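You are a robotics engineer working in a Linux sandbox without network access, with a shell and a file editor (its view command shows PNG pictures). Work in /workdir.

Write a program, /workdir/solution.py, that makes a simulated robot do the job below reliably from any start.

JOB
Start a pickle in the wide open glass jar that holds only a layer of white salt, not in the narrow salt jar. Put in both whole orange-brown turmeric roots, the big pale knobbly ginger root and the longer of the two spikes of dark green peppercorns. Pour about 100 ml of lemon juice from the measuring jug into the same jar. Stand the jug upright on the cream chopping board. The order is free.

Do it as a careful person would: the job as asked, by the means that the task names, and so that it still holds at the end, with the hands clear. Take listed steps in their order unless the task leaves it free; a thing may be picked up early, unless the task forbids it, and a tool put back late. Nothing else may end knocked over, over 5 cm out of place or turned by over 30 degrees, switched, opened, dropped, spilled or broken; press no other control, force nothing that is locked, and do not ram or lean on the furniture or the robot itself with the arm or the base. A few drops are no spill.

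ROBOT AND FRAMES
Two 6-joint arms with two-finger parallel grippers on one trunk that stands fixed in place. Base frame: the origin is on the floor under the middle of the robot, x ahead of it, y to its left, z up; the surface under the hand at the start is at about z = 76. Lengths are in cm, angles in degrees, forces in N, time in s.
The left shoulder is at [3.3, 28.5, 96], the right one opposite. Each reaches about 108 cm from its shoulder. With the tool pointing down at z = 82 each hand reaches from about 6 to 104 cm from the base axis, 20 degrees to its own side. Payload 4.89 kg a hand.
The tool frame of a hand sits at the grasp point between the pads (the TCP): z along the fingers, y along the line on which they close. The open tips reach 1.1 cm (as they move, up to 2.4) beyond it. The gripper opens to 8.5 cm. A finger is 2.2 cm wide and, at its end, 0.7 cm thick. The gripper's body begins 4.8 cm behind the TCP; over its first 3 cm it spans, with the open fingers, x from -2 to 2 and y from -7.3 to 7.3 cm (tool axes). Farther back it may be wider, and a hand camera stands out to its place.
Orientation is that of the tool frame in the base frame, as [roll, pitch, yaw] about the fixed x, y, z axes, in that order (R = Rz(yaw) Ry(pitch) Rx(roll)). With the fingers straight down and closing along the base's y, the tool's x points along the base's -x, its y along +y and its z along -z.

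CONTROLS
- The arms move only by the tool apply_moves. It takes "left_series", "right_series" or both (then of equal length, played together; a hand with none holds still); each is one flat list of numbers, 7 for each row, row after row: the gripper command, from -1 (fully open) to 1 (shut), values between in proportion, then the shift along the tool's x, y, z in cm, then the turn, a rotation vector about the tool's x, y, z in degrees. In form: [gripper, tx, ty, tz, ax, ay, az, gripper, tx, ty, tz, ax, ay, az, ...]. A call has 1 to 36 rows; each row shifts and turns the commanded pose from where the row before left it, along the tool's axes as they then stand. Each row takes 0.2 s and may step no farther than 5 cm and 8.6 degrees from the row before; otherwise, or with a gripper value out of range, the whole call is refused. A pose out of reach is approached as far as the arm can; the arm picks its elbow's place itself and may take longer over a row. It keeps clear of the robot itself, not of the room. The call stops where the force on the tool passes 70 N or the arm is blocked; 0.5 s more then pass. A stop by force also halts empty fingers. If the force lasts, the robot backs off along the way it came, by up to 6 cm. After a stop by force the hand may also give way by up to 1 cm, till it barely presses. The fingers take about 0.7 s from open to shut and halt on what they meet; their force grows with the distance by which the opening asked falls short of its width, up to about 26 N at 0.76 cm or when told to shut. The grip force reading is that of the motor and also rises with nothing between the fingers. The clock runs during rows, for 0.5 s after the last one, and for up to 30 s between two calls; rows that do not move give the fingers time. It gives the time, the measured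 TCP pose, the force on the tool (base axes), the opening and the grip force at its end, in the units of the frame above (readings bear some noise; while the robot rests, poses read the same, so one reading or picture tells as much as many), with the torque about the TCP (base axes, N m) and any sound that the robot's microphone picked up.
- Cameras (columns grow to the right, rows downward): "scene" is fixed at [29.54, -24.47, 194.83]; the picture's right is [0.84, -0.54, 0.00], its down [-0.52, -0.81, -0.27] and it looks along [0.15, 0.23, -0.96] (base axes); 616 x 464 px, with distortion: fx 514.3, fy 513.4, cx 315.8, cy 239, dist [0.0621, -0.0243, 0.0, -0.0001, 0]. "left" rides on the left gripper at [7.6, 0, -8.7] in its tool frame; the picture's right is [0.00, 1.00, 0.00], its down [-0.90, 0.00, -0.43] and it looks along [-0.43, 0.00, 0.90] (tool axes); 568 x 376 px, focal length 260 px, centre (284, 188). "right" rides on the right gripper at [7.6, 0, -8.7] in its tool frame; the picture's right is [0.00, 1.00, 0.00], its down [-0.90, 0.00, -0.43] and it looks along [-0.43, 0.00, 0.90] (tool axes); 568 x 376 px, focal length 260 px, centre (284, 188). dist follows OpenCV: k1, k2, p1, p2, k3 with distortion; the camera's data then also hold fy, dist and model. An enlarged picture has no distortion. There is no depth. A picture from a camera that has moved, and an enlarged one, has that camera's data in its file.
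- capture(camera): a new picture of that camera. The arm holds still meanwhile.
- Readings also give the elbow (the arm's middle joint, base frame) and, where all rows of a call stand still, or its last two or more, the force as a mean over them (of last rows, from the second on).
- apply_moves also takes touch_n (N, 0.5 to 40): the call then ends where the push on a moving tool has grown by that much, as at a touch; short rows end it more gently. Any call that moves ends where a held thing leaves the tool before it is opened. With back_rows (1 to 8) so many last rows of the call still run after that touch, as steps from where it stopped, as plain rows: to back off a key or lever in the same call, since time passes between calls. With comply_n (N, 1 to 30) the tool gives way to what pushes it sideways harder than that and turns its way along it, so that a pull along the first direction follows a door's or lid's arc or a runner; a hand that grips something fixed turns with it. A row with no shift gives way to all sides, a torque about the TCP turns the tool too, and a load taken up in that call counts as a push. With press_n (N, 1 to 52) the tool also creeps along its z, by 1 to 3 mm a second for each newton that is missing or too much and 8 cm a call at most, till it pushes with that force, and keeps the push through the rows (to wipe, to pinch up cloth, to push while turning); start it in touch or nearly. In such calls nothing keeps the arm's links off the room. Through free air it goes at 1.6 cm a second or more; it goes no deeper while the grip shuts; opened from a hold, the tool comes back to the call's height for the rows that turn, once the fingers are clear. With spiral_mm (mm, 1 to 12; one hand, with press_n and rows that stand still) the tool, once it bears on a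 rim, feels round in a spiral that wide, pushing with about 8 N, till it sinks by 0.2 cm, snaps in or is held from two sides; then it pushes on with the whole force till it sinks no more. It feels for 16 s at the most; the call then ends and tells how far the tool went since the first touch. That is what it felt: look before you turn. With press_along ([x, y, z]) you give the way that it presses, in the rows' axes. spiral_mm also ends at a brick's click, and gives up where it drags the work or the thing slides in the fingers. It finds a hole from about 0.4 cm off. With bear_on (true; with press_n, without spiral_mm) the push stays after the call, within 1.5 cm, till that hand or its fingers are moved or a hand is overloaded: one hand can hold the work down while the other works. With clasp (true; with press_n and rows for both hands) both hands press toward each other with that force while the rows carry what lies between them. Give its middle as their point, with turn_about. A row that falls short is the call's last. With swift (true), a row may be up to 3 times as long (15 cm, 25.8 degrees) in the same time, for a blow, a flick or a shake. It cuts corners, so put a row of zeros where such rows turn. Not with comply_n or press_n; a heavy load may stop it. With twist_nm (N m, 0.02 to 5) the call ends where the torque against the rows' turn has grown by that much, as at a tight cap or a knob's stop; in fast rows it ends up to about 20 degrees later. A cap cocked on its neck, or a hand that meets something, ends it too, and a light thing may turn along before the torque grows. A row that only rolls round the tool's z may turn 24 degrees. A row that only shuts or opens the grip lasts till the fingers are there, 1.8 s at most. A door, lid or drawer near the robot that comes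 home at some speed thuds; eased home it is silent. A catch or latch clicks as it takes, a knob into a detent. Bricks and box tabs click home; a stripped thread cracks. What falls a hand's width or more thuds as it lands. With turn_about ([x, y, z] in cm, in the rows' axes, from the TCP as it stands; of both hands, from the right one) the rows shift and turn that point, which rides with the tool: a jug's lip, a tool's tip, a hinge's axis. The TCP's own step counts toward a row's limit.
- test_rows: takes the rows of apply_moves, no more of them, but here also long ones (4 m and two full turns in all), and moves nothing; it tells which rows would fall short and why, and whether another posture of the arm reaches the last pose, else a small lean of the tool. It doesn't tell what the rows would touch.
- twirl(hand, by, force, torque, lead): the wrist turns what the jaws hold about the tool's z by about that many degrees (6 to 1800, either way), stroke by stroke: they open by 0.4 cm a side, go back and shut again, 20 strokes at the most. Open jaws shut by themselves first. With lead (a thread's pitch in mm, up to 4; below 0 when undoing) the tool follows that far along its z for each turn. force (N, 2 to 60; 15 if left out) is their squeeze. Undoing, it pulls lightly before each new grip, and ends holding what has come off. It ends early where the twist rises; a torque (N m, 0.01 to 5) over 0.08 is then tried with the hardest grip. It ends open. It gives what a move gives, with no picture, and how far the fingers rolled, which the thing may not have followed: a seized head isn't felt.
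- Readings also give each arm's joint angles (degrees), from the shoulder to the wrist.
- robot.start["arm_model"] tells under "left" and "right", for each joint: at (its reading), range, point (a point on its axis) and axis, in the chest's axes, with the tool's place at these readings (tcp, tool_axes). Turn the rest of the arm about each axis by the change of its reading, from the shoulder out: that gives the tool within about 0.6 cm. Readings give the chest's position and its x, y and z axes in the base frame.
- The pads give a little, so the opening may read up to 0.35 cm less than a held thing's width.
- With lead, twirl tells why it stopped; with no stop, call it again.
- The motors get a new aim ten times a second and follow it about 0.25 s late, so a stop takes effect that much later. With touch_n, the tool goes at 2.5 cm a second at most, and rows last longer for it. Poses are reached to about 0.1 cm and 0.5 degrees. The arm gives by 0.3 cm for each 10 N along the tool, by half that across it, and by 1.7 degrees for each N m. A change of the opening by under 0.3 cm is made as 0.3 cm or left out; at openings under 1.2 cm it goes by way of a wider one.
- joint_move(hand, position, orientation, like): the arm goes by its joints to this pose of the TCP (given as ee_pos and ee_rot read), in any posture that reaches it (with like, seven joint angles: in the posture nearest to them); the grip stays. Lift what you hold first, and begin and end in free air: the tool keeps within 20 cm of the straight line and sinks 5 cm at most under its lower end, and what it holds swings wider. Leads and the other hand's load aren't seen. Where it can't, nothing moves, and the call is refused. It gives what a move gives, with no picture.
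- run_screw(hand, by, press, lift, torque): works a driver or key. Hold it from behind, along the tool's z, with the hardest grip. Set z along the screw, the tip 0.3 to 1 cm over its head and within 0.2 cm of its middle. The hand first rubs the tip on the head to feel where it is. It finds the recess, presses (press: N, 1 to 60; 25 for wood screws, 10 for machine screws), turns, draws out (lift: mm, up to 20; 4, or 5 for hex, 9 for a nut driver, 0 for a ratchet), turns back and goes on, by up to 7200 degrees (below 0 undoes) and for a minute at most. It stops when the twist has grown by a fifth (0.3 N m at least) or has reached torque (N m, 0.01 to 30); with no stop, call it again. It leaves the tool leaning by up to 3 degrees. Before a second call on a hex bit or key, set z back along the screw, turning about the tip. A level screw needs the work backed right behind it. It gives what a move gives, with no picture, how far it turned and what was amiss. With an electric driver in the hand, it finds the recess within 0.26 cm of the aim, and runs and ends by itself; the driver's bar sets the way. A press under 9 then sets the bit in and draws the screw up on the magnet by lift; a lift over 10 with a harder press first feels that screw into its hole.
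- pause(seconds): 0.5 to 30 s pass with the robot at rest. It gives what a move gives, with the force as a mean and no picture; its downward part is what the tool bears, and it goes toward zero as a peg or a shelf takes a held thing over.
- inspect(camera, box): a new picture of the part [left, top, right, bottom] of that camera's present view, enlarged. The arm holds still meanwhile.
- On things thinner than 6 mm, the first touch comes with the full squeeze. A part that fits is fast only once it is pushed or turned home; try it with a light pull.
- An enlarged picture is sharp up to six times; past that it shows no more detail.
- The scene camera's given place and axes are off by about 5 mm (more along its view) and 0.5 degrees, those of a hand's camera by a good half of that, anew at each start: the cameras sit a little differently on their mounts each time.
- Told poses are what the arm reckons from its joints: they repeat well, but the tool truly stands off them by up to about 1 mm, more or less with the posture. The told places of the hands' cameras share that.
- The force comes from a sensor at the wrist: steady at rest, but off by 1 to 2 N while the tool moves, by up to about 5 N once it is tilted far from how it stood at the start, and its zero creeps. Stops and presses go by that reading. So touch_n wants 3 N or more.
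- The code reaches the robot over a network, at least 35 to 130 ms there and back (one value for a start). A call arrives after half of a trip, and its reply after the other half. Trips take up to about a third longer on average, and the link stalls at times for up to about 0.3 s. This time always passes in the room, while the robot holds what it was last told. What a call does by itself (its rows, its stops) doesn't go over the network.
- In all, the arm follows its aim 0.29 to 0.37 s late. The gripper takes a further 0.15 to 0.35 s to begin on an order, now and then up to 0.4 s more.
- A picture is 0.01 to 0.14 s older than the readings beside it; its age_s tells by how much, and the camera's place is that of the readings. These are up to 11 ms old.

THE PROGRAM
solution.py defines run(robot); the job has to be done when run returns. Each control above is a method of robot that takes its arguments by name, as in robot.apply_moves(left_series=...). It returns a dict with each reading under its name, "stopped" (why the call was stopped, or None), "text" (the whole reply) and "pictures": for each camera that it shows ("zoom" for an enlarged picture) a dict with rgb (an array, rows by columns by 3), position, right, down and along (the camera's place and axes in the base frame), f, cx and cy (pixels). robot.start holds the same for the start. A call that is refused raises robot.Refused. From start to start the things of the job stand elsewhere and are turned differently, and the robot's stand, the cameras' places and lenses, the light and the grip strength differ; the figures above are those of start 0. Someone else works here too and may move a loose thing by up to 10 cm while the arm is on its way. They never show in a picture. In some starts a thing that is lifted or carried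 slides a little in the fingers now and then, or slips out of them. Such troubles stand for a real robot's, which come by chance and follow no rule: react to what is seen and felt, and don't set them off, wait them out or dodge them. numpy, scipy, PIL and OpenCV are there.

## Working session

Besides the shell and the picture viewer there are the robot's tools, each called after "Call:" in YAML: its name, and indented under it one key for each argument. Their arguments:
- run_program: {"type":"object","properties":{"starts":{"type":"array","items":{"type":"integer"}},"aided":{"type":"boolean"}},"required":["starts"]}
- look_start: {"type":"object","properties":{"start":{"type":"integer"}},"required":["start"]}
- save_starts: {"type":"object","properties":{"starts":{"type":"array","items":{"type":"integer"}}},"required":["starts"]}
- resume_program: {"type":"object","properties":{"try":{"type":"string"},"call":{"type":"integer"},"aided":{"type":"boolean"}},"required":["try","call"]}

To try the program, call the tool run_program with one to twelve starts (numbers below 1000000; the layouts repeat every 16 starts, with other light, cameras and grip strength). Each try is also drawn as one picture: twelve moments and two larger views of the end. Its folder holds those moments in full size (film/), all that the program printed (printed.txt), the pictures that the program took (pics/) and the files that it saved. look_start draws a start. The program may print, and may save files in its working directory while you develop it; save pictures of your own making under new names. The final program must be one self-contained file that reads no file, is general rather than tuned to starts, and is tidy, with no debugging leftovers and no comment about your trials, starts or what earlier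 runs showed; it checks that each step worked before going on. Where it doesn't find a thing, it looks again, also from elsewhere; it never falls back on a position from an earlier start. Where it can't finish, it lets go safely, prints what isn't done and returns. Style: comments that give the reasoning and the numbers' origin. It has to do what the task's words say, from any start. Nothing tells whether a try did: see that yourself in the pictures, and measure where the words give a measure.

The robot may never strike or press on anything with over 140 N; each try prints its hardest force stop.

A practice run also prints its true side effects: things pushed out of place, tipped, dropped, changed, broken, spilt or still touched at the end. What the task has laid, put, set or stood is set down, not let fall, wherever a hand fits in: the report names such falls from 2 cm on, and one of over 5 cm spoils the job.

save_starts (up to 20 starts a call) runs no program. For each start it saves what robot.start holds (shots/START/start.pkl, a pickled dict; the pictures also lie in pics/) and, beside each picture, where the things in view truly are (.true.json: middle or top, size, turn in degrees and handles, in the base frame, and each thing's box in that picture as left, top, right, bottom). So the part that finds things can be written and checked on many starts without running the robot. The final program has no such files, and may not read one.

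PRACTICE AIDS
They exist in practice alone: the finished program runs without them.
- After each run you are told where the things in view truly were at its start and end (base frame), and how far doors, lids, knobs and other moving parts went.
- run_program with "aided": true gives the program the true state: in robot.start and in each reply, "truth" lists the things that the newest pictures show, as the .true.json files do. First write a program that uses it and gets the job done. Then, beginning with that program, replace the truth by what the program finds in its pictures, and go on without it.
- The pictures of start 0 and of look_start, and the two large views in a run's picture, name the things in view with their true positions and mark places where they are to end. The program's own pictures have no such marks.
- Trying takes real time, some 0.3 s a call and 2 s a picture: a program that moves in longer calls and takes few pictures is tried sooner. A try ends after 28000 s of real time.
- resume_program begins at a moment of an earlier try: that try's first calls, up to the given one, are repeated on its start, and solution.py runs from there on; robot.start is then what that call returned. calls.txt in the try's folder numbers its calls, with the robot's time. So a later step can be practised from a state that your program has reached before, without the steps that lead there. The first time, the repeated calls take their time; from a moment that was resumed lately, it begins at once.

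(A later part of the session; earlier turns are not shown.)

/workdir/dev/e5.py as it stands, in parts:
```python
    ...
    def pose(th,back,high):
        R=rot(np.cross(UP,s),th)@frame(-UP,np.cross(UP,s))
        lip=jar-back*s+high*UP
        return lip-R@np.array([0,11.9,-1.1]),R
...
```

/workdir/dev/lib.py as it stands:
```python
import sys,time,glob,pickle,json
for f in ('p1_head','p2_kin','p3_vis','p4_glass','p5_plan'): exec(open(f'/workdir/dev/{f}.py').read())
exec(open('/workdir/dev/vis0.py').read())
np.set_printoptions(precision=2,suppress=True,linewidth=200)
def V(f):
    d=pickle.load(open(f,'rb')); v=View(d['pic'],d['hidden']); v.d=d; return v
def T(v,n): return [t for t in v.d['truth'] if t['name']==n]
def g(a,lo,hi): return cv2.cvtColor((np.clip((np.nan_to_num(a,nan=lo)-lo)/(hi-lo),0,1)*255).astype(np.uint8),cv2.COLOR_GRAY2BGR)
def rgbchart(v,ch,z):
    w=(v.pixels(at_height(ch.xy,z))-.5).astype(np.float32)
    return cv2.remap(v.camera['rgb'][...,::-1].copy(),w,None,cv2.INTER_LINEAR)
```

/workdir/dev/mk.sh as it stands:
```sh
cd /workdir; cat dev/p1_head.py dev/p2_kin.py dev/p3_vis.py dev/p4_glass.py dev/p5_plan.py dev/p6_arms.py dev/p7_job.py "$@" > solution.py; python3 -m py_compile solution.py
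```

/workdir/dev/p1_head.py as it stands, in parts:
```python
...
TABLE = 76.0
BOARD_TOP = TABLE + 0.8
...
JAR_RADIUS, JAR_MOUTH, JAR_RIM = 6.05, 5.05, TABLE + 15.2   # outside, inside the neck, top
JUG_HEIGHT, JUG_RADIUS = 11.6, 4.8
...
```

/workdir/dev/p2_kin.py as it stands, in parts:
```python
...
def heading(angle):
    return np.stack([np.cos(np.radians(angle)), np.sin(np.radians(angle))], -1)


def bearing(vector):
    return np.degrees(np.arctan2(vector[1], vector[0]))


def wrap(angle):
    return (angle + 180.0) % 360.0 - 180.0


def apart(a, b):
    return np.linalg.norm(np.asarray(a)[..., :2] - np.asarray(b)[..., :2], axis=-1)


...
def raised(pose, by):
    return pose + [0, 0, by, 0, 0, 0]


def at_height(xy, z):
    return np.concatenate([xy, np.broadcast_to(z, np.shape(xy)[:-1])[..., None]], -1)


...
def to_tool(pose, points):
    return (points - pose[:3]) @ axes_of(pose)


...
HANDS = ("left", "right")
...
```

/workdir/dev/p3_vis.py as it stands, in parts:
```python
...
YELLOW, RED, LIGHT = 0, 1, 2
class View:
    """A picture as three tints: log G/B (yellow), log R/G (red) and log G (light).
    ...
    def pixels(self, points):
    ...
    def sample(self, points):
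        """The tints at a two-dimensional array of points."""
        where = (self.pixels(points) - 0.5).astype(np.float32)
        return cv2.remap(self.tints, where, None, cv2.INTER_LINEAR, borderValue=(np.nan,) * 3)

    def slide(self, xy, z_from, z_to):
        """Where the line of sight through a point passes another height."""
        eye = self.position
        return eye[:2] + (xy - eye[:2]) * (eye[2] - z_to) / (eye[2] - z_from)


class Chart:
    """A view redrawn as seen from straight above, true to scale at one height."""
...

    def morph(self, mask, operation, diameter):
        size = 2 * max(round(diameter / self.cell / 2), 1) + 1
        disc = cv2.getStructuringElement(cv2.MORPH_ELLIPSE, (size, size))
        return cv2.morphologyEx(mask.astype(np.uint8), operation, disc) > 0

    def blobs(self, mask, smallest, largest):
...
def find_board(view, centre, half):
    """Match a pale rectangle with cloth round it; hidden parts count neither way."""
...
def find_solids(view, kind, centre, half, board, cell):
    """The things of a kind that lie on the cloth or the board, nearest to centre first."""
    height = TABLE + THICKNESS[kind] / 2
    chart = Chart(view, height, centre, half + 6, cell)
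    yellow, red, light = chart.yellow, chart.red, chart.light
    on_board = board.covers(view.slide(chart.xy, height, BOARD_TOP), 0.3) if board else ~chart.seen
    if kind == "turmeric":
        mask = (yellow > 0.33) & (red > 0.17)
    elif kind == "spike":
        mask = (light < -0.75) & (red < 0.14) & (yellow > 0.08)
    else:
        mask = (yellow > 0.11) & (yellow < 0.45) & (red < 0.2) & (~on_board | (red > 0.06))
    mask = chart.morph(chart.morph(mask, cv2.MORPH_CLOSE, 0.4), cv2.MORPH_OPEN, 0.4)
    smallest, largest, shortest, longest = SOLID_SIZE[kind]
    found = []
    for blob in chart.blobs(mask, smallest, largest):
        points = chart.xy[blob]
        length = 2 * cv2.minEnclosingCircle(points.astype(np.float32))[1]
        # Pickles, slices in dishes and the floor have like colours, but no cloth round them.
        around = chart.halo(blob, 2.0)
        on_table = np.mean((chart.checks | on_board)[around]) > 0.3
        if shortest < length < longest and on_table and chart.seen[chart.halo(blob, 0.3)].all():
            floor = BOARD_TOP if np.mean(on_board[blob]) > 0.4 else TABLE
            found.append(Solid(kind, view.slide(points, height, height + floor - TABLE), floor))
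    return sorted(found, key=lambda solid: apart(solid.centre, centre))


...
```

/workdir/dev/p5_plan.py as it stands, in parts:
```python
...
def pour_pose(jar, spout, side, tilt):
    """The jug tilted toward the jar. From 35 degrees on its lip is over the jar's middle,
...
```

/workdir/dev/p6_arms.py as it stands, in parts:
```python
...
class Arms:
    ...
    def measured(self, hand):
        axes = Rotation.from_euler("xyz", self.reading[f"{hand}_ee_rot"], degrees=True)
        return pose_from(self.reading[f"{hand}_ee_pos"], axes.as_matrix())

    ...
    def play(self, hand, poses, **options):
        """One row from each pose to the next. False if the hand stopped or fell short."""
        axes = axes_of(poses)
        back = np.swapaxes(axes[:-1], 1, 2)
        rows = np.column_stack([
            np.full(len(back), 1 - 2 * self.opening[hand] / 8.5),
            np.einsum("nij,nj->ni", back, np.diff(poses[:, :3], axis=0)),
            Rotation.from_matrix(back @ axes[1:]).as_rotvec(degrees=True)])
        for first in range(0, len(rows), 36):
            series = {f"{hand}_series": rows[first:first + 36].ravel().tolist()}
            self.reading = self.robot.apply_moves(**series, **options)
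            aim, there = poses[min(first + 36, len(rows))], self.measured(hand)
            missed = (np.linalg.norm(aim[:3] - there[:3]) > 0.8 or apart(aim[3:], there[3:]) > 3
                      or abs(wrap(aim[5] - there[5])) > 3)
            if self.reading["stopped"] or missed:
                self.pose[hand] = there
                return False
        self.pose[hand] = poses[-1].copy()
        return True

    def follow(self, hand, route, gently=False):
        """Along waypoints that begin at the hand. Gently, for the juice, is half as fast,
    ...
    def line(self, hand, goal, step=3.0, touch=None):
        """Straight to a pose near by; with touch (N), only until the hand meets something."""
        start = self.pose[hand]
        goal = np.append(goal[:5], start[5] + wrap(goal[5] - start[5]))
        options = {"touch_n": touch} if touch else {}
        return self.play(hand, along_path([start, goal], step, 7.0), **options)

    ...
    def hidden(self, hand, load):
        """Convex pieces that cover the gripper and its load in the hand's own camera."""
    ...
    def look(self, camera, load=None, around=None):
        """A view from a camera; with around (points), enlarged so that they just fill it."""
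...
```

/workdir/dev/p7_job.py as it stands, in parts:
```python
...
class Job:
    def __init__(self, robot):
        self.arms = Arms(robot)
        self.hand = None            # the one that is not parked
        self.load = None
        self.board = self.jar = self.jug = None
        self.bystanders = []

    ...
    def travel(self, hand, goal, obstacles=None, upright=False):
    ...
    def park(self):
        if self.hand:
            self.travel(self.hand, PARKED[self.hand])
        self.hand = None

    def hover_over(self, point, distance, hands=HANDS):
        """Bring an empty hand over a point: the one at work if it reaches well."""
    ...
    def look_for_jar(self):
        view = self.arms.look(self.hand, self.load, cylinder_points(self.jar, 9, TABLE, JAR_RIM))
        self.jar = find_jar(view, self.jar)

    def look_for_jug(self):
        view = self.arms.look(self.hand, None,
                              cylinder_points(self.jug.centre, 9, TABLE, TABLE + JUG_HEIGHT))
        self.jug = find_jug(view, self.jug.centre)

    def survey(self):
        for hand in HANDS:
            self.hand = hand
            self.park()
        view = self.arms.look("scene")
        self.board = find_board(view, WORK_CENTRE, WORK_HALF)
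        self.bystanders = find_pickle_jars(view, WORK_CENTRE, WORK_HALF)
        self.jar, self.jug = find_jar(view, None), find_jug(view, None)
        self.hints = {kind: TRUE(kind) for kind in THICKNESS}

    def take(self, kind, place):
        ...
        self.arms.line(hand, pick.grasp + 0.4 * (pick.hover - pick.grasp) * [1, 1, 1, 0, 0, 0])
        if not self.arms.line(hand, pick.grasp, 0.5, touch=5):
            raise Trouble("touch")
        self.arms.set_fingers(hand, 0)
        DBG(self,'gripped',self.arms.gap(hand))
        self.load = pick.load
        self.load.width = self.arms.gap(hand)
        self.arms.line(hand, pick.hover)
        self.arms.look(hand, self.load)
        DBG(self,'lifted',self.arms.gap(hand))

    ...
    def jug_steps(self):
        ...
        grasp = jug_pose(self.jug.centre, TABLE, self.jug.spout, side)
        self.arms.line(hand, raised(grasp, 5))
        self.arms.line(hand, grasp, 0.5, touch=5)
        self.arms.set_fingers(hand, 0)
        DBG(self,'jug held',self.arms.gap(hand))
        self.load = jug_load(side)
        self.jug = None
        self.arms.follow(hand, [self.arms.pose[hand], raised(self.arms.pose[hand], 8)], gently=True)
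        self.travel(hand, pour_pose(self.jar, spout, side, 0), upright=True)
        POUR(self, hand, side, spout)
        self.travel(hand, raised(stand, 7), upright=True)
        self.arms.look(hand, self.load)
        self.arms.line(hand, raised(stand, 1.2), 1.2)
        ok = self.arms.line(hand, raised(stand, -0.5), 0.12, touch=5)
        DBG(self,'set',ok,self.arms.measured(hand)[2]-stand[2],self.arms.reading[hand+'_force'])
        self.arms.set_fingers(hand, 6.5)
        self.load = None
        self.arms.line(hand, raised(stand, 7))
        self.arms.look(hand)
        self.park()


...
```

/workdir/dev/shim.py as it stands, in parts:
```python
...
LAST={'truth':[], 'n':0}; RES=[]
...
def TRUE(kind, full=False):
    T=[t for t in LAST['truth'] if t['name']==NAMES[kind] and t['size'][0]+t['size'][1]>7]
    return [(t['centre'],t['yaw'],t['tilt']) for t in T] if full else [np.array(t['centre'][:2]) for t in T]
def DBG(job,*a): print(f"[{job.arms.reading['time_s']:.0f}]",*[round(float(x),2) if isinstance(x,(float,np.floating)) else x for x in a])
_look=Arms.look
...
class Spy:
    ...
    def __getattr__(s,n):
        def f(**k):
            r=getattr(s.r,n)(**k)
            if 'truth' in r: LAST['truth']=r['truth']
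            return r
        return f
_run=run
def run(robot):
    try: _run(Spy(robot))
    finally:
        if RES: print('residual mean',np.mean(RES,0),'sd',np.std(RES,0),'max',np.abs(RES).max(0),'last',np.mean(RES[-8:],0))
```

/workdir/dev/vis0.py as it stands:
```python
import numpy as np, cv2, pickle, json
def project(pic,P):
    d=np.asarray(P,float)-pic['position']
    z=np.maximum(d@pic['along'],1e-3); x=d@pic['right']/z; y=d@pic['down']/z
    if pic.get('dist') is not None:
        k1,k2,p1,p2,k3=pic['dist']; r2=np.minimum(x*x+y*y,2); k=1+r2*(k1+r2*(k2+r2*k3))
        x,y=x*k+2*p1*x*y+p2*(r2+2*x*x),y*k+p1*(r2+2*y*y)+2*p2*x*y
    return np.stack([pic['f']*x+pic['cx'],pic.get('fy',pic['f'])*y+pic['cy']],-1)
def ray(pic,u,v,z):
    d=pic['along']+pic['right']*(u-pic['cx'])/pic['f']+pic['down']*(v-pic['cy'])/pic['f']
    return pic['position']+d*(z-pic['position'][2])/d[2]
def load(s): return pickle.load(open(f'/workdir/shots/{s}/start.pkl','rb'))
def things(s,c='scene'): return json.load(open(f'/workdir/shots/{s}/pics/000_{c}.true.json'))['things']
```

View /workdir/v/a.png

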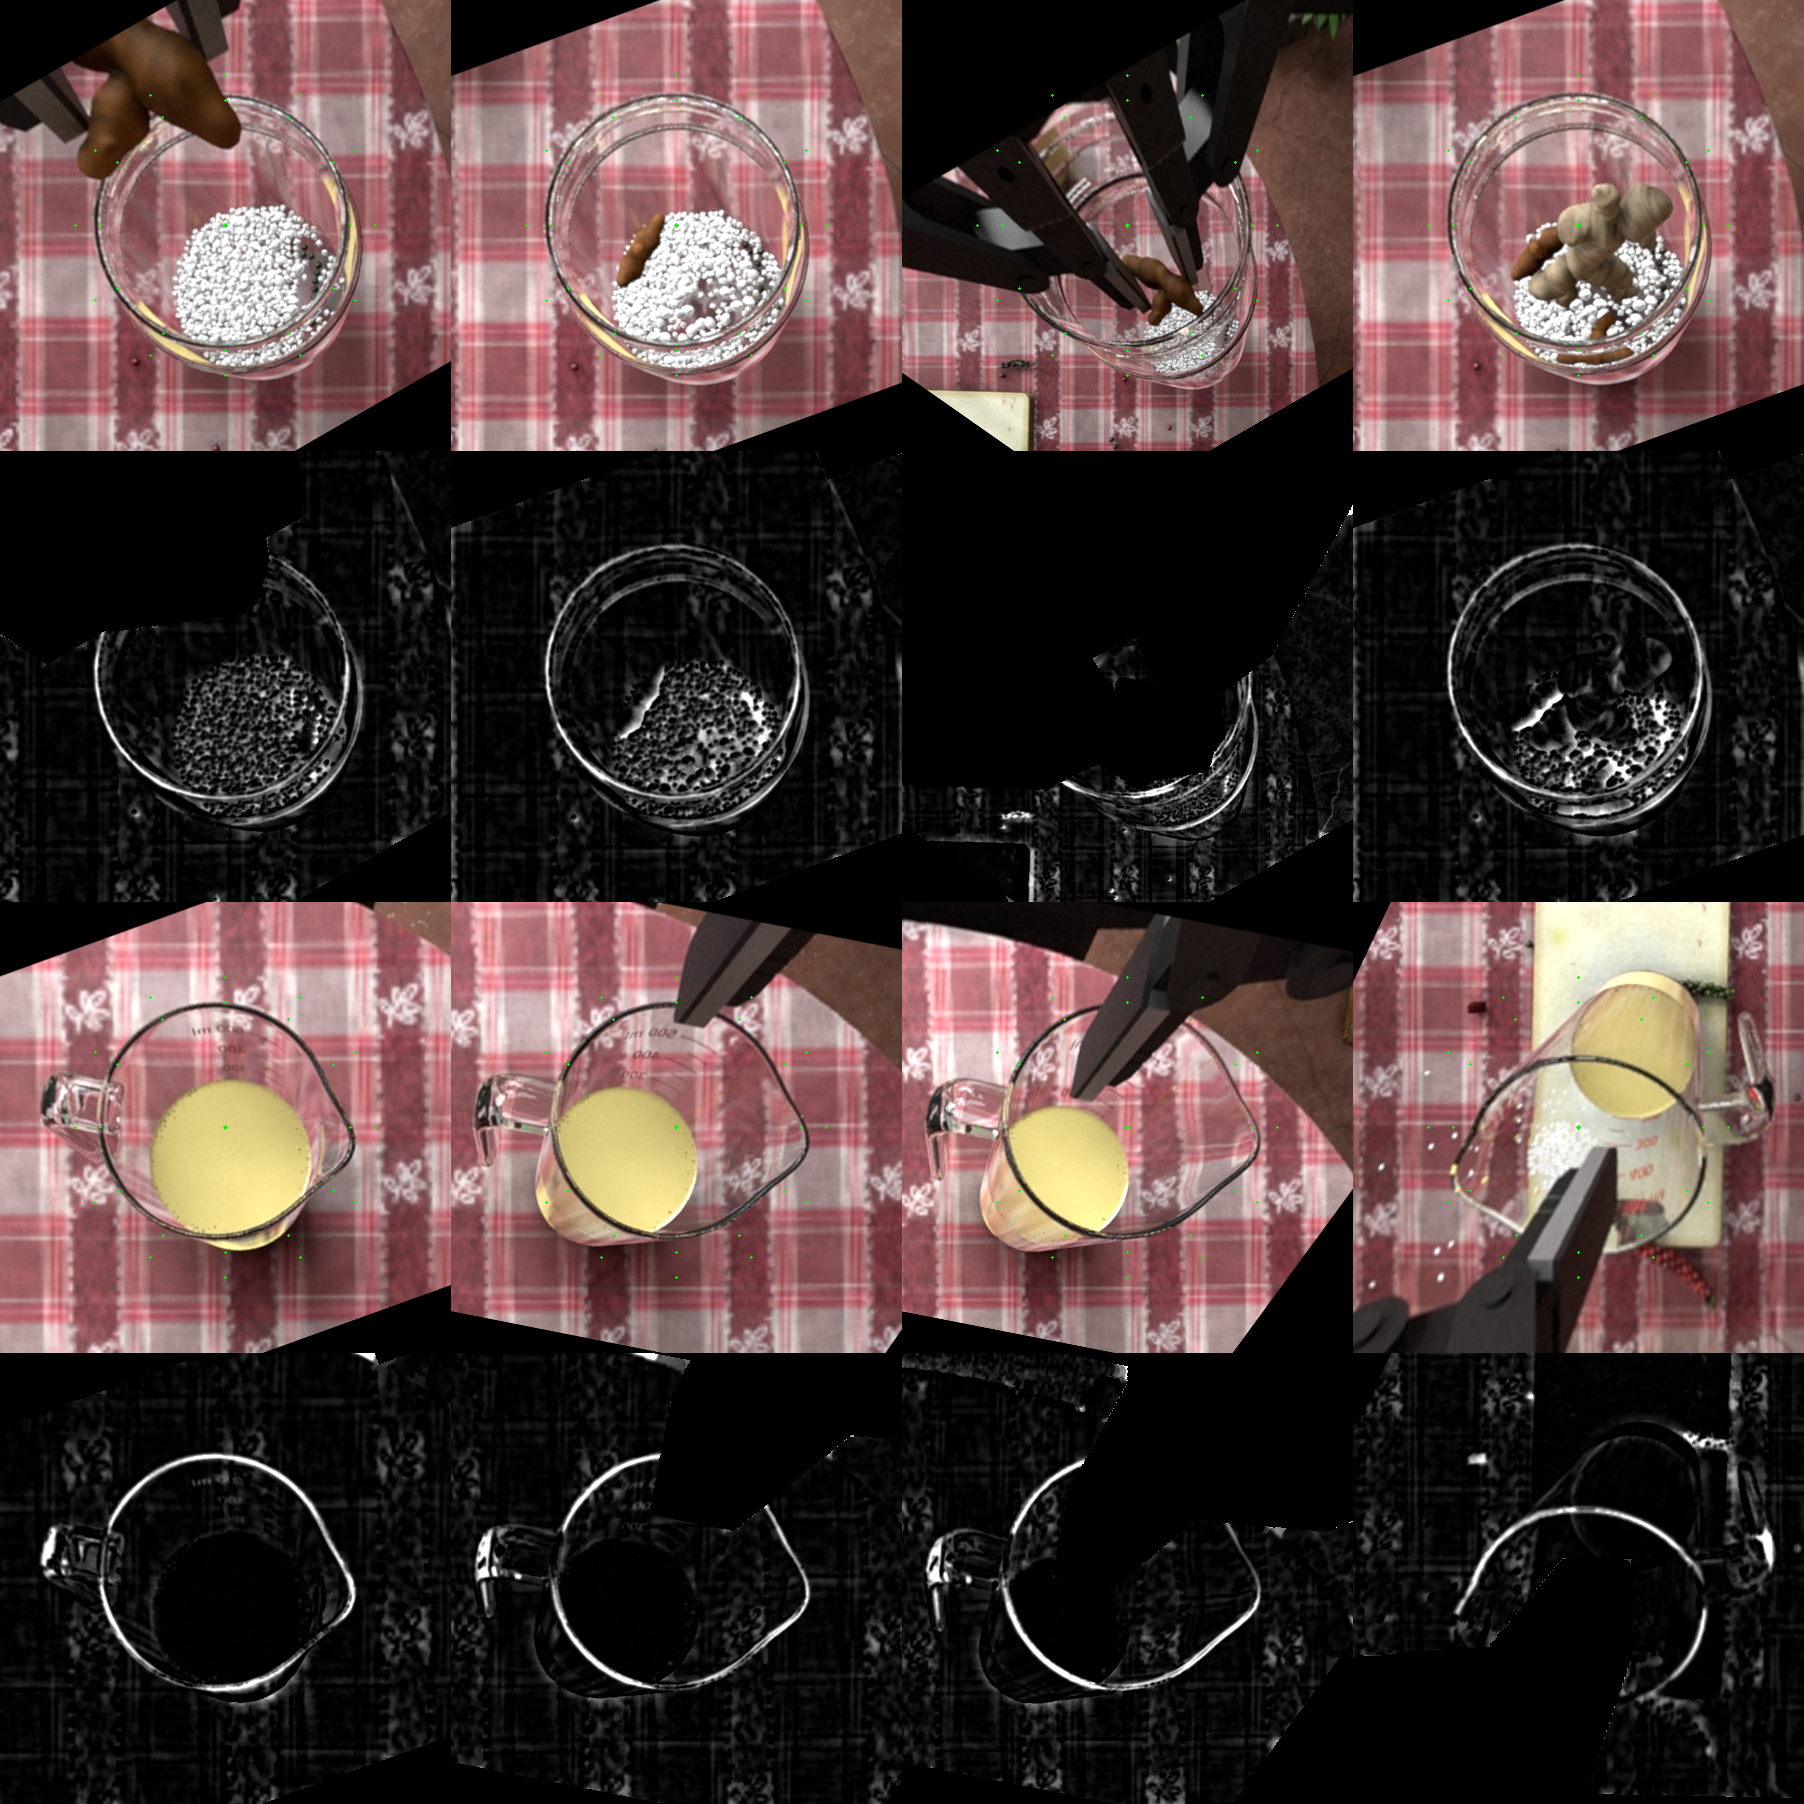

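```bash
cd /workdir; cat > dev/t.py <<'E'
exec(open('/workdir/dev/lib.py').read())
from scipy.ndimage import map_coordinates
for ns,name,z in (((23,24,25),'measuring jug',87.5),((5,7,11,13,20,22),'wide jar',91.1)):
  out=[]
  for n in ns:
    v=V(glob.glob(f'runs/009_start0/v{n:03d}*')[0])
    t=T(v,name)[0]; c=np.array(t['centre'][:2])
    if 'jug' in name: c=c-1.36*heading(t['yaw'])
    ch=Chart(v,z,c,9,.04)
    R=np.nan_to_num(ch.red+ch.light,nan=0)
    B=cv2.GaussianBlur(cv2.morphologyEx(R,cv2.MORPH_BLACKHAT,cv2.getStructuringElement(cv2.MORPH_ELLIPSE,(15,15))),(0,0),2)
    ang=np.arange(-180,180,5); rr=np.arange(4,6.2,.02) if 'jug' in name else np.arange(4.8,5.5,.02)
    P=rr[None,:,None]*heading(ang+t['yaw']+180)[:,None]
    S=map_coordinates(B,[P[...,0]/.04+225,P[...,1]/.04+225],order=1)
    r=rr[S.argmax(1)]; ok=S.max(1)>.35
    pts=r[:,None]*heading(ang)
    m=ok&((np.abs(ang)>50)|('jar' in name))
    s=least_squares(lambda p:np.linalg.norm(pts[m]-p[:2],axis=1)-p[2],[0,0,4.6],loss='soft_l1',f_scale=.03)
    cam=(v.position[:2]-c)@heading(np.array([t['yaw']+180,t['yaw']+270])).T
    print(n,s.x,'cam',cam,v.position[2],m.sum(),np.median(S.max(1)))
    q=pts-s.x[:2]; 
    if 'jug' in name: print(np.array([np.round(np.degrees(np.arctan2(q[:,1],q[:,0]))),np.linalg.norm(q,axis=1)/s.x[2]])[:,(np.abs(ang)<=50)&ok])
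E
python3 dev/t.py; cat dev/e5.py | head -70
```

```text
23 [-0.42  0.2   4.66] cam [ 3.77 -6.59] 110.27 43 0.6999396
[[-48.   -43.   -39.   -34.   -11.    -7.    -2.     3.     7.    12.    16.    21.    25.    30.    35.    40.    44.  ]
 [  1.01   1.     1.     1.     1.13   1.17   1.19   1.19   1.16   1.11   1.07   1.04   1.01   1.     0.99   0.99   0.99]]
24 [-0.36  0.2   4.61] cam [-6.41 -7.65] 105.14 31 0.54638815
[[-48.   -44.   -30.   -25.   -21.   -16.   -11.    -7.    -2.     3.     7.    12.    17.    21.    26.    31.    35.    40.  ]
 [  0.99   1.     1.01   1.04   1.06   1.1    1.14   1.2    1.23   1.23   1.22   1.17   1.12   1.08   1.06   1.04   1.04   1.03]]
25 [-0.34  0.21  4.61] cam [-6.36 -7.66] 100.12 32 0.56582546
[[-48.   -44.   -39.   -35.   -30.   -26.   -21.   -16.   -12.    -7.    -2.     3.  ]
 [  1.01   1.01   1.01   1.02   1.02   1.04   1.06   1.1    1.14   1.19   1.23   1.24]]
5 [ 0.19 -0.13  5.04] cam [-4.61  6.12] 112.99 40 0.37973726
7 [ 0.19 -0.18  5.05] cam [-3.48  6.83] 112.93 49 0.43840098
11 [ 0.21 -0.15  5.05] cam [-4.58  6.13] 112.86 41 0.38830316
13 [ 0.17 -0.18  5.06] cam [-3.55  6.71] 112.99 53 0.44656658
20 [ 0.2  -0.12  5.05] cam [-4.69  6.14] 112.87 43 0.37616703
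22 [ 0.18 -0.18  5.06] cam [-3.47  6.79] 112.93 65 0.49129102
def run(robot):
    b=Bot(robot); N='measuring jug'
    J=truth(robot.start,N)[0]; jar=np.array(truth(robot.start,'wide jar')[0]['centre']); jar[2]=91.2
    h='left'; o='right'
    b.go(o,[([35,-45,115],DOWN)])
    e=az(J['yaw']); A=np.array(J['centre'])-1.36*e; A[2]=0; t=np.cross(UP,e)
    P=A+6.3*e+86.5*UP; R=frame(-UP,-t); w=6
    b.g[h]=G(w)
    b.go(h,[(P+15*UP,R),(P,R)],step=3); b.last=robot.pause(seconds=2); show(b,h,'at')
    b.grip(h,1); show(b,h,'shut',N)
    b.go(h,[(P+6*UP,R)],step=1)
    s=az(153); 
    def pose(th,back,high):
        R=rot(np.cross(UP,s),th)@frame(-UP,np.cross(UP,s))
        lip=jar-back*s+high*UP
        return lip-R@np.array([0,11.9,-1.1]),R
    print(ik(h,P,R),ik(h,*pose(0,9,4)),ik(h,*pose(60,2,3)))
    p0,R0=pose(0,9,4)
    b.go(h,[(P+20*UP,R),(p0+12*UP,R0),(p0,R0)],step=2,turn=4)
    tgt=jar-9*s+0*UP
    p,Q=cam_pose(tgt+33*az(-117),tgt,-UP); print(ik(o,p,Q))
    b.last=robot.joint_move(hand=o,position=list(p),orientation=eul(Q),like=q7(ik(o,p,Q)))
    def meas(tag):
        b.last=robot.pause(seconds=2); show(b,h,tag,N); b.snap(o,'side'+tag,[134,88,434,288]); b.snap(h,'own'+tag)
    meas('0')
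    b.go(h,[pose(20,7,4),pose(35,2.5,4),pose(42,2,3.3)],step=1,turn=3); meas('42')
    for th in (46,48,50,52,54,56,58):
        b.go(h,[pose(th,2,3)],turn=1); b.snap(o,f'flow{th}',[134,88,434,288]); b.snap(h,f'oflow{th}'); print(b.last['text'].count('heard'))
        for k in range(2):
            b.last=robot.pause(seconds=1); show(b,h,f'  {th}')
        meas(str(th))
    b.go(h,[pose(42,2,3.3),pose(35,2.5,4),pose(20,7,4),pose(0,9,4)],step=1,turn=3); meas('end')
    b.go(o,[(p+[-10,-20,20],Q)])
    b.go(h,[(p0+12*UP,R0),(P+20*UP,R),(P+1*UP,R)],step=2,turn=4); b.go(h,[(P,R)],step=.5); b.grip(h,G(6)); b.go(h,[(P+15*UP,R)])
```

```bash
cd /workdir; cat > dev/p4_glass.py <<'E'

# ---------------------------------------------------------------------- seeing the glass
# Glass hardly shows, but a rim is a thin dark line, clearest in the red channel, in which
# the cloth's pattern is faint.

JAR_RING, JUG_RING = 5.1, 4.63      # radii of those lines
AROUND = np.arange(-180, 180, 4.0)


def jug_outline(angle):
    """The radius of the jug's rim by the angle from its spout."""
    return JUG_RING * (1 + 0.21 * np.exp(-(wrap(angle) / 17.5) ** 2))


def juice_radius(level):
    """The jug's inside is a cone; this one agrees with all five marks on its side."""
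    return 3.88 + 0.052 * level


def juice_volume(level):
    return np.pi * (juice_radius(level) ** 3 - juice_radius(0.3) ** 3) / (3 * 0.052)


@dataclass
class Jug:
    centre: np.ndarray      # of its foot
    spout: float
    foot: float = TABLE
    tilt: tuple = (0.0, 0.0)    # a rotation vector about the base's x and y
    millilitres: float = None


def dark_lines(chart):
    """How much darker each cell is than those on both sides of it, as a vote from 0 to 1."""
    red = np.nan_to_num(chart.red + chart.light)
    disc = cv2.getStructuringElement(cv2.MORPH_ELLIPSE, (2 * round(0.3 / chart.cell) + 1,) * 2)
    return np.clip(cv2.morphologyEx(red, cv2.MORPH_BLACKHAT, disc) / 0.3, 0, 1) * chart.seen


def find_ring(view, z, radius, near, half):
    """The middle of a dark ring and the share of it that is in sight, or None.

    Votes just inside and outside the ring count against it, so grainy salt scores nothing.
    """
    chart = Chart(view, z, near, half + radius + 1, 0.07)
    steps = np.arange(-round((radius + 0.8) / chart.cell), round((radius + 0.8) / chart.cell) + 1)
    off = np.abs(np.hypot(*np.meshgrid(steps, steps)) * chart.cell - radius)
    ring, beside = (band / band.sum() for band in (off < 0.11, (off > 0.3) & (off < 0.6)))
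    score = cv2.filter2D(dark_lines(chart), -1, ring - beside, borderType=cv2.BORDER_CONSTANT)
    share = cv2.filter2D(np.float32(chart.seen), -1, ring, borderType=cv2.BORDER_CONSTANT)
    score = score / np.maximum(share, 0.5) * (apart(chart.xy, near) < half)
    best = np.unravel_index(np.argmax(score), score.shape)
    SC.append((round(float(score[best]),2),round(float(share[best]),2)))
    return chart.xy[best] if score[best] > 0.25 else None


def trace(view, points, outward, reach, edge):
    """Search across a curve for a dark line or, with edge, for where the yellow ends.

    Returns the points found and how clear each is (0 where the search is out of sight).
    """
    steps = np.arange(-reach - 0.3, reach + 0.3, 0.02)
    across = points[:, None] + steps[:, None] * outward[:, None]
    tints = cv2.blur(view.sample(across), (3, 1))
    if edge:
        response = (tints[:, 10:-20] - tints[:, 20:-10])[..., YELLOW]
    else:
        red = cv2.blur(tints[..., RED] + tints[..., LIGHT], (7, 1))
        response = np.minimum(red[:, :-30], red[:, 30:]) - red[:, 15:-15]
    response = np.nan_to_num(response)
    return across[np.arange(len(points)), response.argmax(1) + 15], response.max(1)


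def find_jar(view, near, half):
    """The middle of the wide jar's mouth, or None. No other rim here is as wide and high."""
    centre = find_ring(view, JAR_RIM, JAR_RING, near, half)
    if centre is None:
        return None
    ring = at_height(centre + JAR_RING * heading(AROUND), JAR_RIM)
    points, clear = trace(view, ring, at_height(heading(AROUND), 0.0), 0.25, edge=False)
    points = points[clear > 0.1]
    fit = least_squares(lambda p: np.append(apart(points, p[:2]) - p[2], p[2] - JAR_RING),
                        [*centre, JAR_RING], loss="cauchy", f_scale=0.05)
    return fit.x[:2]


def find_jug(view, near, half, foot=TABLE):
    """The upright jug, or None. The spout is where the rim leaves its ring."""
    rim = foot + JUG_HEIGHT - 0.1
    centre = find_ring(view, rim, JUG_RING, near, half)
    if centre is None:
        return None
    outward = at_height(heading(AROUND), 0.0)

    def darkness(radius):
        points = at_height(centre + radius[:, None] * heading(AROUND), rim)
        return np.minimum(trace(view, points, outward, 0.15, edge=False)[1], 0.3).sum()

    spout = max(AROUND, key=lambda angle: darkness(jug_outline(AROUND - angle)))
    return measure_jug(view, Jug(centre, spout, foot), held=False)


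def measure_jug(view, guess, held):
    """Fit the jug's place, tilt and filling to its rim and the juice's edge, or None.

    Only the part of the edge that is seen through the mouth counts, as the wall bends the
    light. The guess steadies the fit: a standing jug is upright, a held one is clamped.
    """
    first = np.array([*guess.centre, guess.foot + JUG_HEIGHT - 0.1, *guess.tilt, guess.spout, 5.0])
    doubt = np.array([0.4, 0.4, 0.4, 2, 2, 2, 99] if held else [2, 2, 0.3, 0.3, 0.3, 20, 99])

    def axes(p):
        return Rotation.from_rotvec([p[3], p[4], 0], degrees=True).as_matrix()

    def surface(p, level):
        return p[:3] - (JUG_HEIGHT - 0.1 - level) * axes(p)[:, 2]

    def in_rim_plane(p, points):
        eye, rays = (view.position - p[:3]) @ axes(p), (points - view.position) @ axes(p)
        return (eye - rays * eye[2] / rays[:, 2:])[:, :2]

    def trace_juice(p, level, reach):
        ring = surface(p, level) + juice_radius(level) * flat
        points, clear = trace(view, ring, flat, reach, edge=True)
        return points, clear * (apart(in_rim_plane(p, ring), [0, 0]) < JUG_RING - 0.5)

    def misfit(p, rim, edge):
        rim, middle = in_rim_plane(p, rim), surface(p, p[6])
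        return np.concatenate([
            apart(rim, [0, 0]) - jug_outline(bearing(rim.T) - p[5]),
            apart(view.slide(edge[:, :2], edge[:, 2:], middle[2]), middle) - juice_radius(p[6]),
            0.05 * (p - first) / doubt])

    flat, p = at_height(heading(AROUND), 0.0), first.copy()
    p[6] = max(np.arange(0.6, 10.6, 0.2), key=lambda level: trace_juice(p, level, 0.1)[1].sum())
    for reach in (0.9 if held else 0.4, 0.4, 0.2):
        outward = flat @ axes(p).T
        rim, rim_clear = trace(view, p[:3] + jug_outline(AROUND - p[5])[:, None] * outward,
                               outward, reach, edge=False)
        edge, edge_clear = trace_juice(p, p[6], reach)
        rim, edge = rim[rim_clear > 0.2], edge[edge_clear > 0.12]
        fit = least_squares(misfit, p, loss="cauchy", f_scale=0.05, args=(rim, edge))
        p = fit.x
    good = np.abs(fit.fun) < 0.1
    SC.append((len(rim),int(good[:len(rim)].sum()),len(edge),int(good[len(rim):-7].sum()),round(float(np.median(np.abs(fit.fun[:-7]))),3) if len(fit.fun)>7 else 0))
    DB.update(rim=rim,edge=edge,p=p)
    if good[:len(rim)].sum() < 20 or good[len(rim):-7].sum() < 8:
        return None
    foot = surface(p, 0.0)
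    return Jug(foot[:2], p[5], foot[2], p[3:5], juice_volume(p[6]))
SC=[];DB={}
E
cat > dev/t.py <<'E'
exec(open('/workdir/dev/lib.py').read())
ims=[]
def draw(v):
    im=v.camera['rgb'][...,::-1].copy()
    for k,c in (('rim',(0,255,0)),('edge',(255,0,0))):
        for q in v.pixels(DB[k]): cv2.circle(im,(int(q[0]),int(q[1])),2,c,-1)
    ims.append(cv2.resize(im,(568,376)))
for n in (5,6,7,11,12,13,20,21,22,28,29):
    v=V(glob.glob(f'runs/009_start0/v{n:03d}*')[0]); c=np.array(T(v,'wide jar')[0]['centre'][:2]); SC.clear()
    t0=time.time(); j=find_jar(v,c+1,10); print(n,None if j is None else j-c,SC,round(time.time()-t0,2))
for n in (23,24,25):
    v=V(glob.glob(f'runs/009_start0/v{n:03d}*')[0]); t=T(v,'measuring jug')[0]; c=np.array(t['centre'][:2])-1.25*heading(t['yaw']); SC.clear()
    t0=time.time(); j=find_jug(v,c+1,10); print(n,j,j.centre-c,wrap(j.spout-t['yaw']-180),SC,round(time.time()-t0,2)); draw(v)
for n in (26,27,30,31,32):
    v=V(glob.glob(f'runs/009_start0/v{n:03d}*')[0]); v=View(v.d['pic'],v.d['hidden'][:5]) if 0 else v
    d=v.d; v=View(d['pic'],d['hidden'][:5]); v.d=d
    t=T(v,'measuring jug')[0]; P=d['pose']; sp=P[5]+90*np.sign(wrap(t['yaw']+180-P[5])); SC.clear()
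    gs=Jug(P[:2]+6.3*heading(sp),sp,P[2]-10.5)
    t0=time.time(); j=measure_jug(v,gs,True); print(n,j,j and (j.centre-gs.centre,j.foot-gs.foot),SC,round(time.time()-t0,2),t); draw(v)
cv2.imwrite('v/a.png',np.vstack([np.hstack(ims[:4]),np.hstack(ims[4:8])]))
E
python3 dev/t.py
```

```text
5 [-0.14 -0.15] [(0.4, 0.74)] 0.06
6 [-0.25 -0.13] [(0.28, 0.29)] 0.04
7 [-0.18 -0.15] [(0.43, 1.0)] 0.03
11 [-0.17 -0.18] [(0.43, 0.75)] 0.03
12 [-0.3  -0.24] [(0.32, 0.35)] 0.04
13 [-0.21 -0.14] [(0.43, 1.0)] 0.04
20 [-0.15 -0.18] [(0.36, 0.82)] 0.04
21 None [(0.12, 0.35)] 0.03
22 [-0.19 -0.14] [(0.45, 1.0)] 0.04
28 None [(0.09, 0.23)] 0.04
29 [ 4.16 -3.68] [(0.43, 0.58)] 0.04
23 Jug(centre=array([39.54, -4.98]), spout=np.float64(78.84469065646921), foot=np.float64(75.97694585808792), tilt=array([-0.67,  1.29]), millilitres=np.float64(244.54767893813914)) [-0.5 -0.4] -0.15530934353080283 [(0.64, 1.0), (76, 75, 56, 56, 0.016)] 0.09
24 Jug(centre=array([39.24, -4.32]), spout=np.float64(78.63736459277283), foot=np.float64(75.87220913564379), tilt=array([1.8, 2.5]), millilitres=np.float64(232.8347692441092)) [-0.8   0.25] -0.3626354072271738 [(0.55, 0.83), (61, 59, 49, 49, 0.02)] 0.09
25 Jug(centre=array([39.28, -4.43]), spout=np.float64(78.39775967666522), foot=np.float64(75.94545413366554), tilt=array([1.12, 2.25]), millilitres=np.float64(239.43594193906952)) [-0.75  0.15] -0.6022403233347973 [(0.59, 0.77), (56, 55, 26, 25, 0.02)] 0.08
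26 None None [(8, 8, 16, 16, 0.002)] 0.03 {'name': 'measuring jug', 'centre': [80.4, 14.2, 90.4], 'size': [13.8, 9.6, 11.6], 'yaw': 0.0, 'tilt': 0, 'foot_top_z': [84.6, 96.2], 'handles': [[86.7, 14.2, 91.0]]}
27 None None [(22, 19, 15, 15, 0.018)] 0.03 {'name': 'measuring jug', 'centre': [80.4, 14.2, 90.4], 'size': [13.8, 9.6, 11.6], 'yaw': 0.0, 'tilt': 0, 'foot_top_z': [84.6, 96.2], 'handles': [[86.7, 14.2, 91.0]]}
30 None None [(9, 9, 19, 19, 0.002)] 0.03 {'name': 'measuring jug', 'centre': [80.5, 14.2, 90.4], 'size': [13.8, 9.6, 11.6], 'yaw': 0.0, 'tilt': 0, 'foot_top_z': [84.5, 96.2], 'handles': [[86.8, 14.2, 90.9]]}
31 Jug(centre=array([79.7 , 14.02]), spout=np.float64(-179.62935996573154), foot=np.float64(84.28680758858088), tilt=array([ 0.52, -2.26]), millilitres=np.float64(187.79937310672275)) (array([ 0.63, -0.16]), np.float64(-0.31319241141910936)) [(21, 20, 18, 18, 0.02)] 0.03 {'name': 'measuring jug', 'centre': [80.5, 14.2, 90.4], 'size': [13.8, 9.6, 11.6], 'yaw': 0.0, 'tilt': 0, 'foot_top_z': [84.5, 96.2], 'handles': [[86.8, 14.2, 90.9]]}
32 Jug(centre=array([ 79.17, -11.54]), spout=np.float64(-87.7853415234048), foot=np.float64(83.00730161524426), tilt=array([ 2.5 , -2.18]), millilitres=np.float64(146.92723471250505)) (array([0.9, 0.4]), np.float64(-0.7626983847557369)) [(33, 33, 18, 16, 0.017)] 0.04 {'name': 'measuring jug', 'centre': [78.3, -10.3, 89.0], 'size': [13.8, 9.6, 11.6], 'yaw': 90.0, 'tilt': 4, 'foot_top_z': [82.7, 95.3], 'handles': [[78.3, -4.1, 90.1]]}
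```

View /workdir/v/a.png

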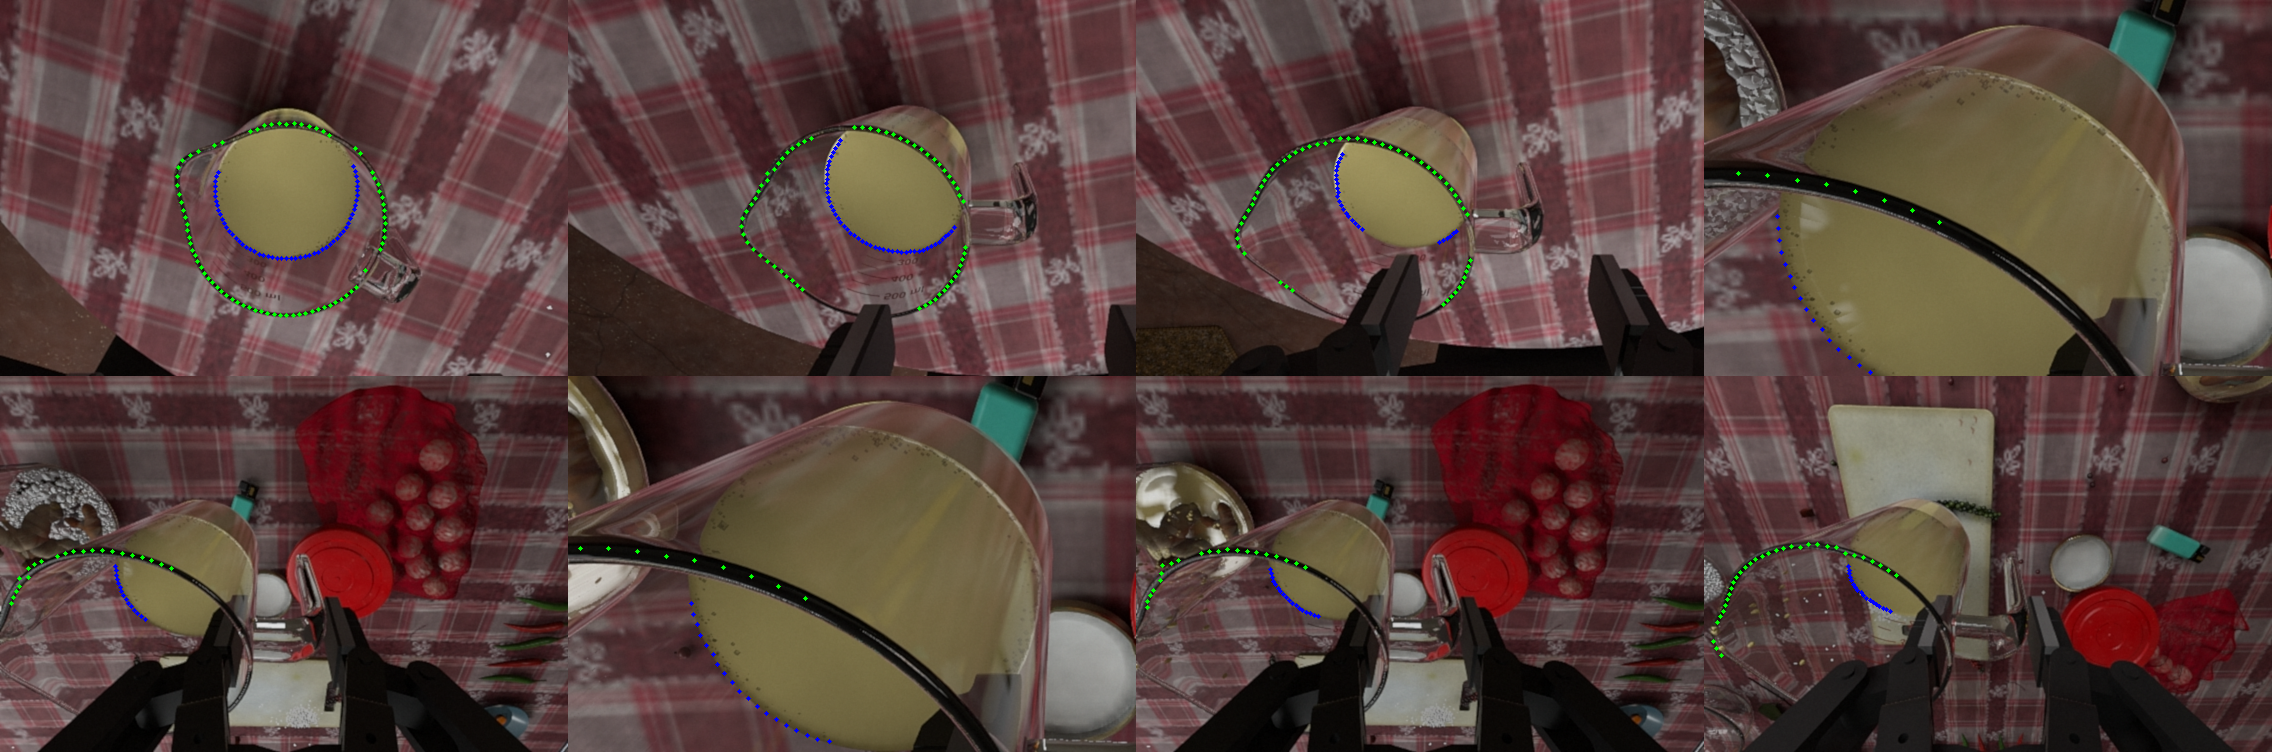

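```bash
cd /workdir; python3 - <<'E'
import re
p='dev/p3_vis.py'; s=open(p).read()
s=s.replace("""        mask = (light < -0.75) & (red < 0.14) & (yellow > 0.08)
""","""        mask = (chart.dip(light - yellow, 2.6) > 0.5) & (red < 0.14) & (yellow > 0.08)
""")
s=s.replace('''    def morph(self, mask, operation, diameter):
        size = 2 * max(round(diameter / self.cell / 2), 1) + 1
        disc = cv2.getStructuringElement(cv2.MORPH_ELLIPSE, (size, size))
        return cv2.morphologyEx(mask.astype(np.uint8), operation, disc) > 0
''','''    def disc(self, diameter):
        size = 2 * max(round(diameter / self.cell / 2), 1) + 1
        return cv2.getStructuringElement(cv2.MORPH_ELLIPSE, (size, size))

    def morph(self, mask, operation, diameter):
        return cv2.morphologyEx(mask.astype(np.uint8), operation, self.disc(diameter)) > 0

    def dip(self, values, width):
        """How far values lie under their surroundings, in patches up to a width."""
        values = np.where(self.seen, values, np.float32(-9))
        return cv2.morphologyEx(values, cv2.MORPH_BLACKHAT, self.disc(width)) * self.seen
''')
open(p,'w').write(s)
p='dev/p4_glass.py'; s=open(p).read()
a=s.index('def dark_lines'); b=s.index('def find_ring')
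s=s[:a]+s[b:]
s=s.replace("score = cv2.filter2D(dark_lines(chart), -1,","votes = np.minimum(chart.dip(chart.red + chart.light, 0.6) / 0.3, 1)\n    score = cv2.filter2D(votes, -1,")
open(p,'w').write(s)
p='dev/p6_arms.py'; s=open(p).read()
s=s.replace("> 0.8 or apart(aim[3:], there[3:]) > 3","> 1.5 or apart(aim[3:], there[3:]) > 4").replace("there[5])) > 3)","there[5])) > 4)")
open(p,'w').write(s)
p='dev/p7_job.py'; s=open(p).read()
s=s.replace("self.jar = find_jar(view, self.jar)","SC.clear(); j=find_jar(view, self.jar, 10); t=TRUE('jar')[0]; DBG(self,'jar',None if j is None else j-t,SC); self.jar=t if j is None or apart(j,t)>1 else j")
s=s.replace("self.jug = find_jug(view, self.jug.centre)","SC.clear(); j=find_jug(view, self.jug.centre, 10, self.jug.foot); t=TJ(); DBG(self,'jug',j and (j.centre-t.centre,round(wrap(j.spout-t.spout),1),j.tilt,round(j.millilitres)),SC); t.millilitres=j and j.millilitres; t.foot=self.jug.foot; self.jug=t")
s=s.replace("self.jar, self.jug = find_jar(view, None), find_jug(view, None)","self.jar, self.jug = TRUE('jar')[0], TJ()")
s=s.replace("        self.jug = None\n","        self.ml=self.jug.millilitres; self.jug = None; self.arms.look(hand)\n")
s=s.replace("""        self.travel(hand, pour_pose(self.jar, spout, side, 0), upright=True)
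""","""        self.arms.look(hand); DBG(self,'lifted',TRUE('jug',True))
        self.travel(hand, pour_pose(self.jar, spout, side, 0), upright=True)
""")
s=s.replace("""        self.arms.look(hand)
        self.park()""","""        self.jug=TJ(); self.jug.foot=BOARD_TOP
        self.hover_over(at_height(self.jug.centre, BOARD_TOP + JUG_HEIGHT), 14,[hand])
        self.look_for_jug()
        self.park()""")
s=s.replace("""        self.arms.look(hand, self.load)
        self.arms.line(hand, raised(stand, 1.2), 1.2)""","""        self.arms.look(hand); DBG(self,'over board',TRUE('jug',True),stand[2]+7-4.7)
        self.arms.line(hand, raised(stand, 2.2), 1.2)""")
open(p,'w').write(s)
p='dev/shim.py'; s=open(p).read()
s=s.replace("def DBG(","def TJ():\n    t=TRUE('jug',True)[0]; return Jug(np.array(t[0][:2])-1.25*heading(t[1]),t[1]+180.)\ndef DBG(")
s=s.replace("            if 'truth' in r: LAST['truth']=r['truth']\n","""            if 'truth' in r:
                for t in r['truth']:
                    if 'centre' not in t: continue
                    old=[o for o in LAST['truth'] if o['name']==t['name'] and 'centre' in o]
                    d=min([np.linalg.norm(np.subtract(o['centre'],t['centre'])) for o in old]+[99])
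                    near=min(np.linalg.norm(np.subtract(r[h+'_ee_pos'],t['centre']))+99*(r[h+'_finger_gap']>6) for h in HANDS)
                    if 1<d<99 and near>14 and len(old)==len([o for o in r['truth'] if o['name']==t['name']]): print('  ** MOVED',r['time_s'],t['name'],round(d,1),t['centre'],[r[h+'_ee_pos'] for h in HANDS])
                LAST['truth']=r['truth']
""")
open(p,'w').write(s)
E
cat > dev/pourtest.py <<'E'

def kept(tilt, head=0.3):
    x,y,z=np.meshgrid(np.arange(-5,5,.1)+.05,np.arange(-5,5,.1)+.05,np.arange(.3,11.5,.1)+.05)
    t=np.radians(tilt)
    return np.sum((np.hypot(x,y)<juice_radius(z))&((z-11.5)*np.cos(t)-(x-5.5)*np.sin(t)<head))*.001
def POUR(job,hand,side,spout):
    A=job.arms; jar=job.jar
    def own():
        A.look(hand); robot=A.robot
        _look_box(A,hand,[0,80,330,300] if side==job.s0 else [238,80,568,300])
    job.s0=1 if to_tool(A.pose[hand],at_height(jar,91.))[1]<0 else -1
    job.s0=side*job.s0
    own()
    pp=lambda t: pour_pose(jar,spout,side,t)
    ts=np.arange(20,85,3.); vs=np.array([kept(t) for t in ts]); ml=(job.ml or 240)+30
    onset,last=np.interp([-ml,100-ml],-vs,ts); DBG(job,'pour',ml,onset,last)
    start=min(onset-9,40)
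    A.follow(hand,[pp(t) for t in (0,15,min(35,start),start)],gently=True)
    A.look(hand)
    tilts=[*np.linspace(start,last,13),*[last]*12,last-4,last-11,last-18,last-24]
    A.play(hand,np.array([pp(t) for t in tilts])); DBG(job,'poured',TRUE('jug',True))
    A.follow(hand,[pp(t) for t in (last-24,min(35,last-24),15,0)],gently=True)
    own(); DBG(job,'back',TRUE('jug',True),A.pose[hand][2]-4.7)
def _look_box(A,hand,box):
    pic=A.robot.inspect(camera=hand,box=box)['pictures']['zoom']; LAST['n']+=1
    pickle.dump(dict(pic=pic,hidden=A.hidden(hand,None),truth=LAST['truth'],camera=hand,pose=A.measured(hand),loaded=True,time=A.reading['time_s']),open(f"v{LAST['n']:03d}_zoom.pkl",'wb'))
E
sh dev/mk.sh dev/shim.py dev/pourtest.py; python3 - <<'E'
exec(open('/workdir/dev/lib.py').read()); exec(open('/workdir/dev/pourtest.py').read())
print([(t,round(kept(t)),round(kept(t,0))) for t in range(30,80,4)])
for n in (14,15,16):
    v=V(glob.glob(f'runs/009_start0/v{n:03d}*')[0]); b=find_board(v,np.array([84,-10.]),10)
    print([(f.centre,len(f.points)*.0064) for f in find_solids(v,'spike',b.centre,14,b,.08)])
E
```

```text
[(30, 448, 427), (34, 418, 397), (38, 386, 364), (42, 351, 329), (46, 313, 289), (50, 269, 244), (54, 221, 195), (58, 173, 150), (62, 130, 109), (66, 91, 73), (70, 58, 43), (74, 31, 20), (78, 11, 5)]
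[(array([76.34, -8.73]), 9.5744)]
[(array([76.55, -8.37]), 9.1968)]
[(array([76.57, -8.5 ]), 8.4288)]
```

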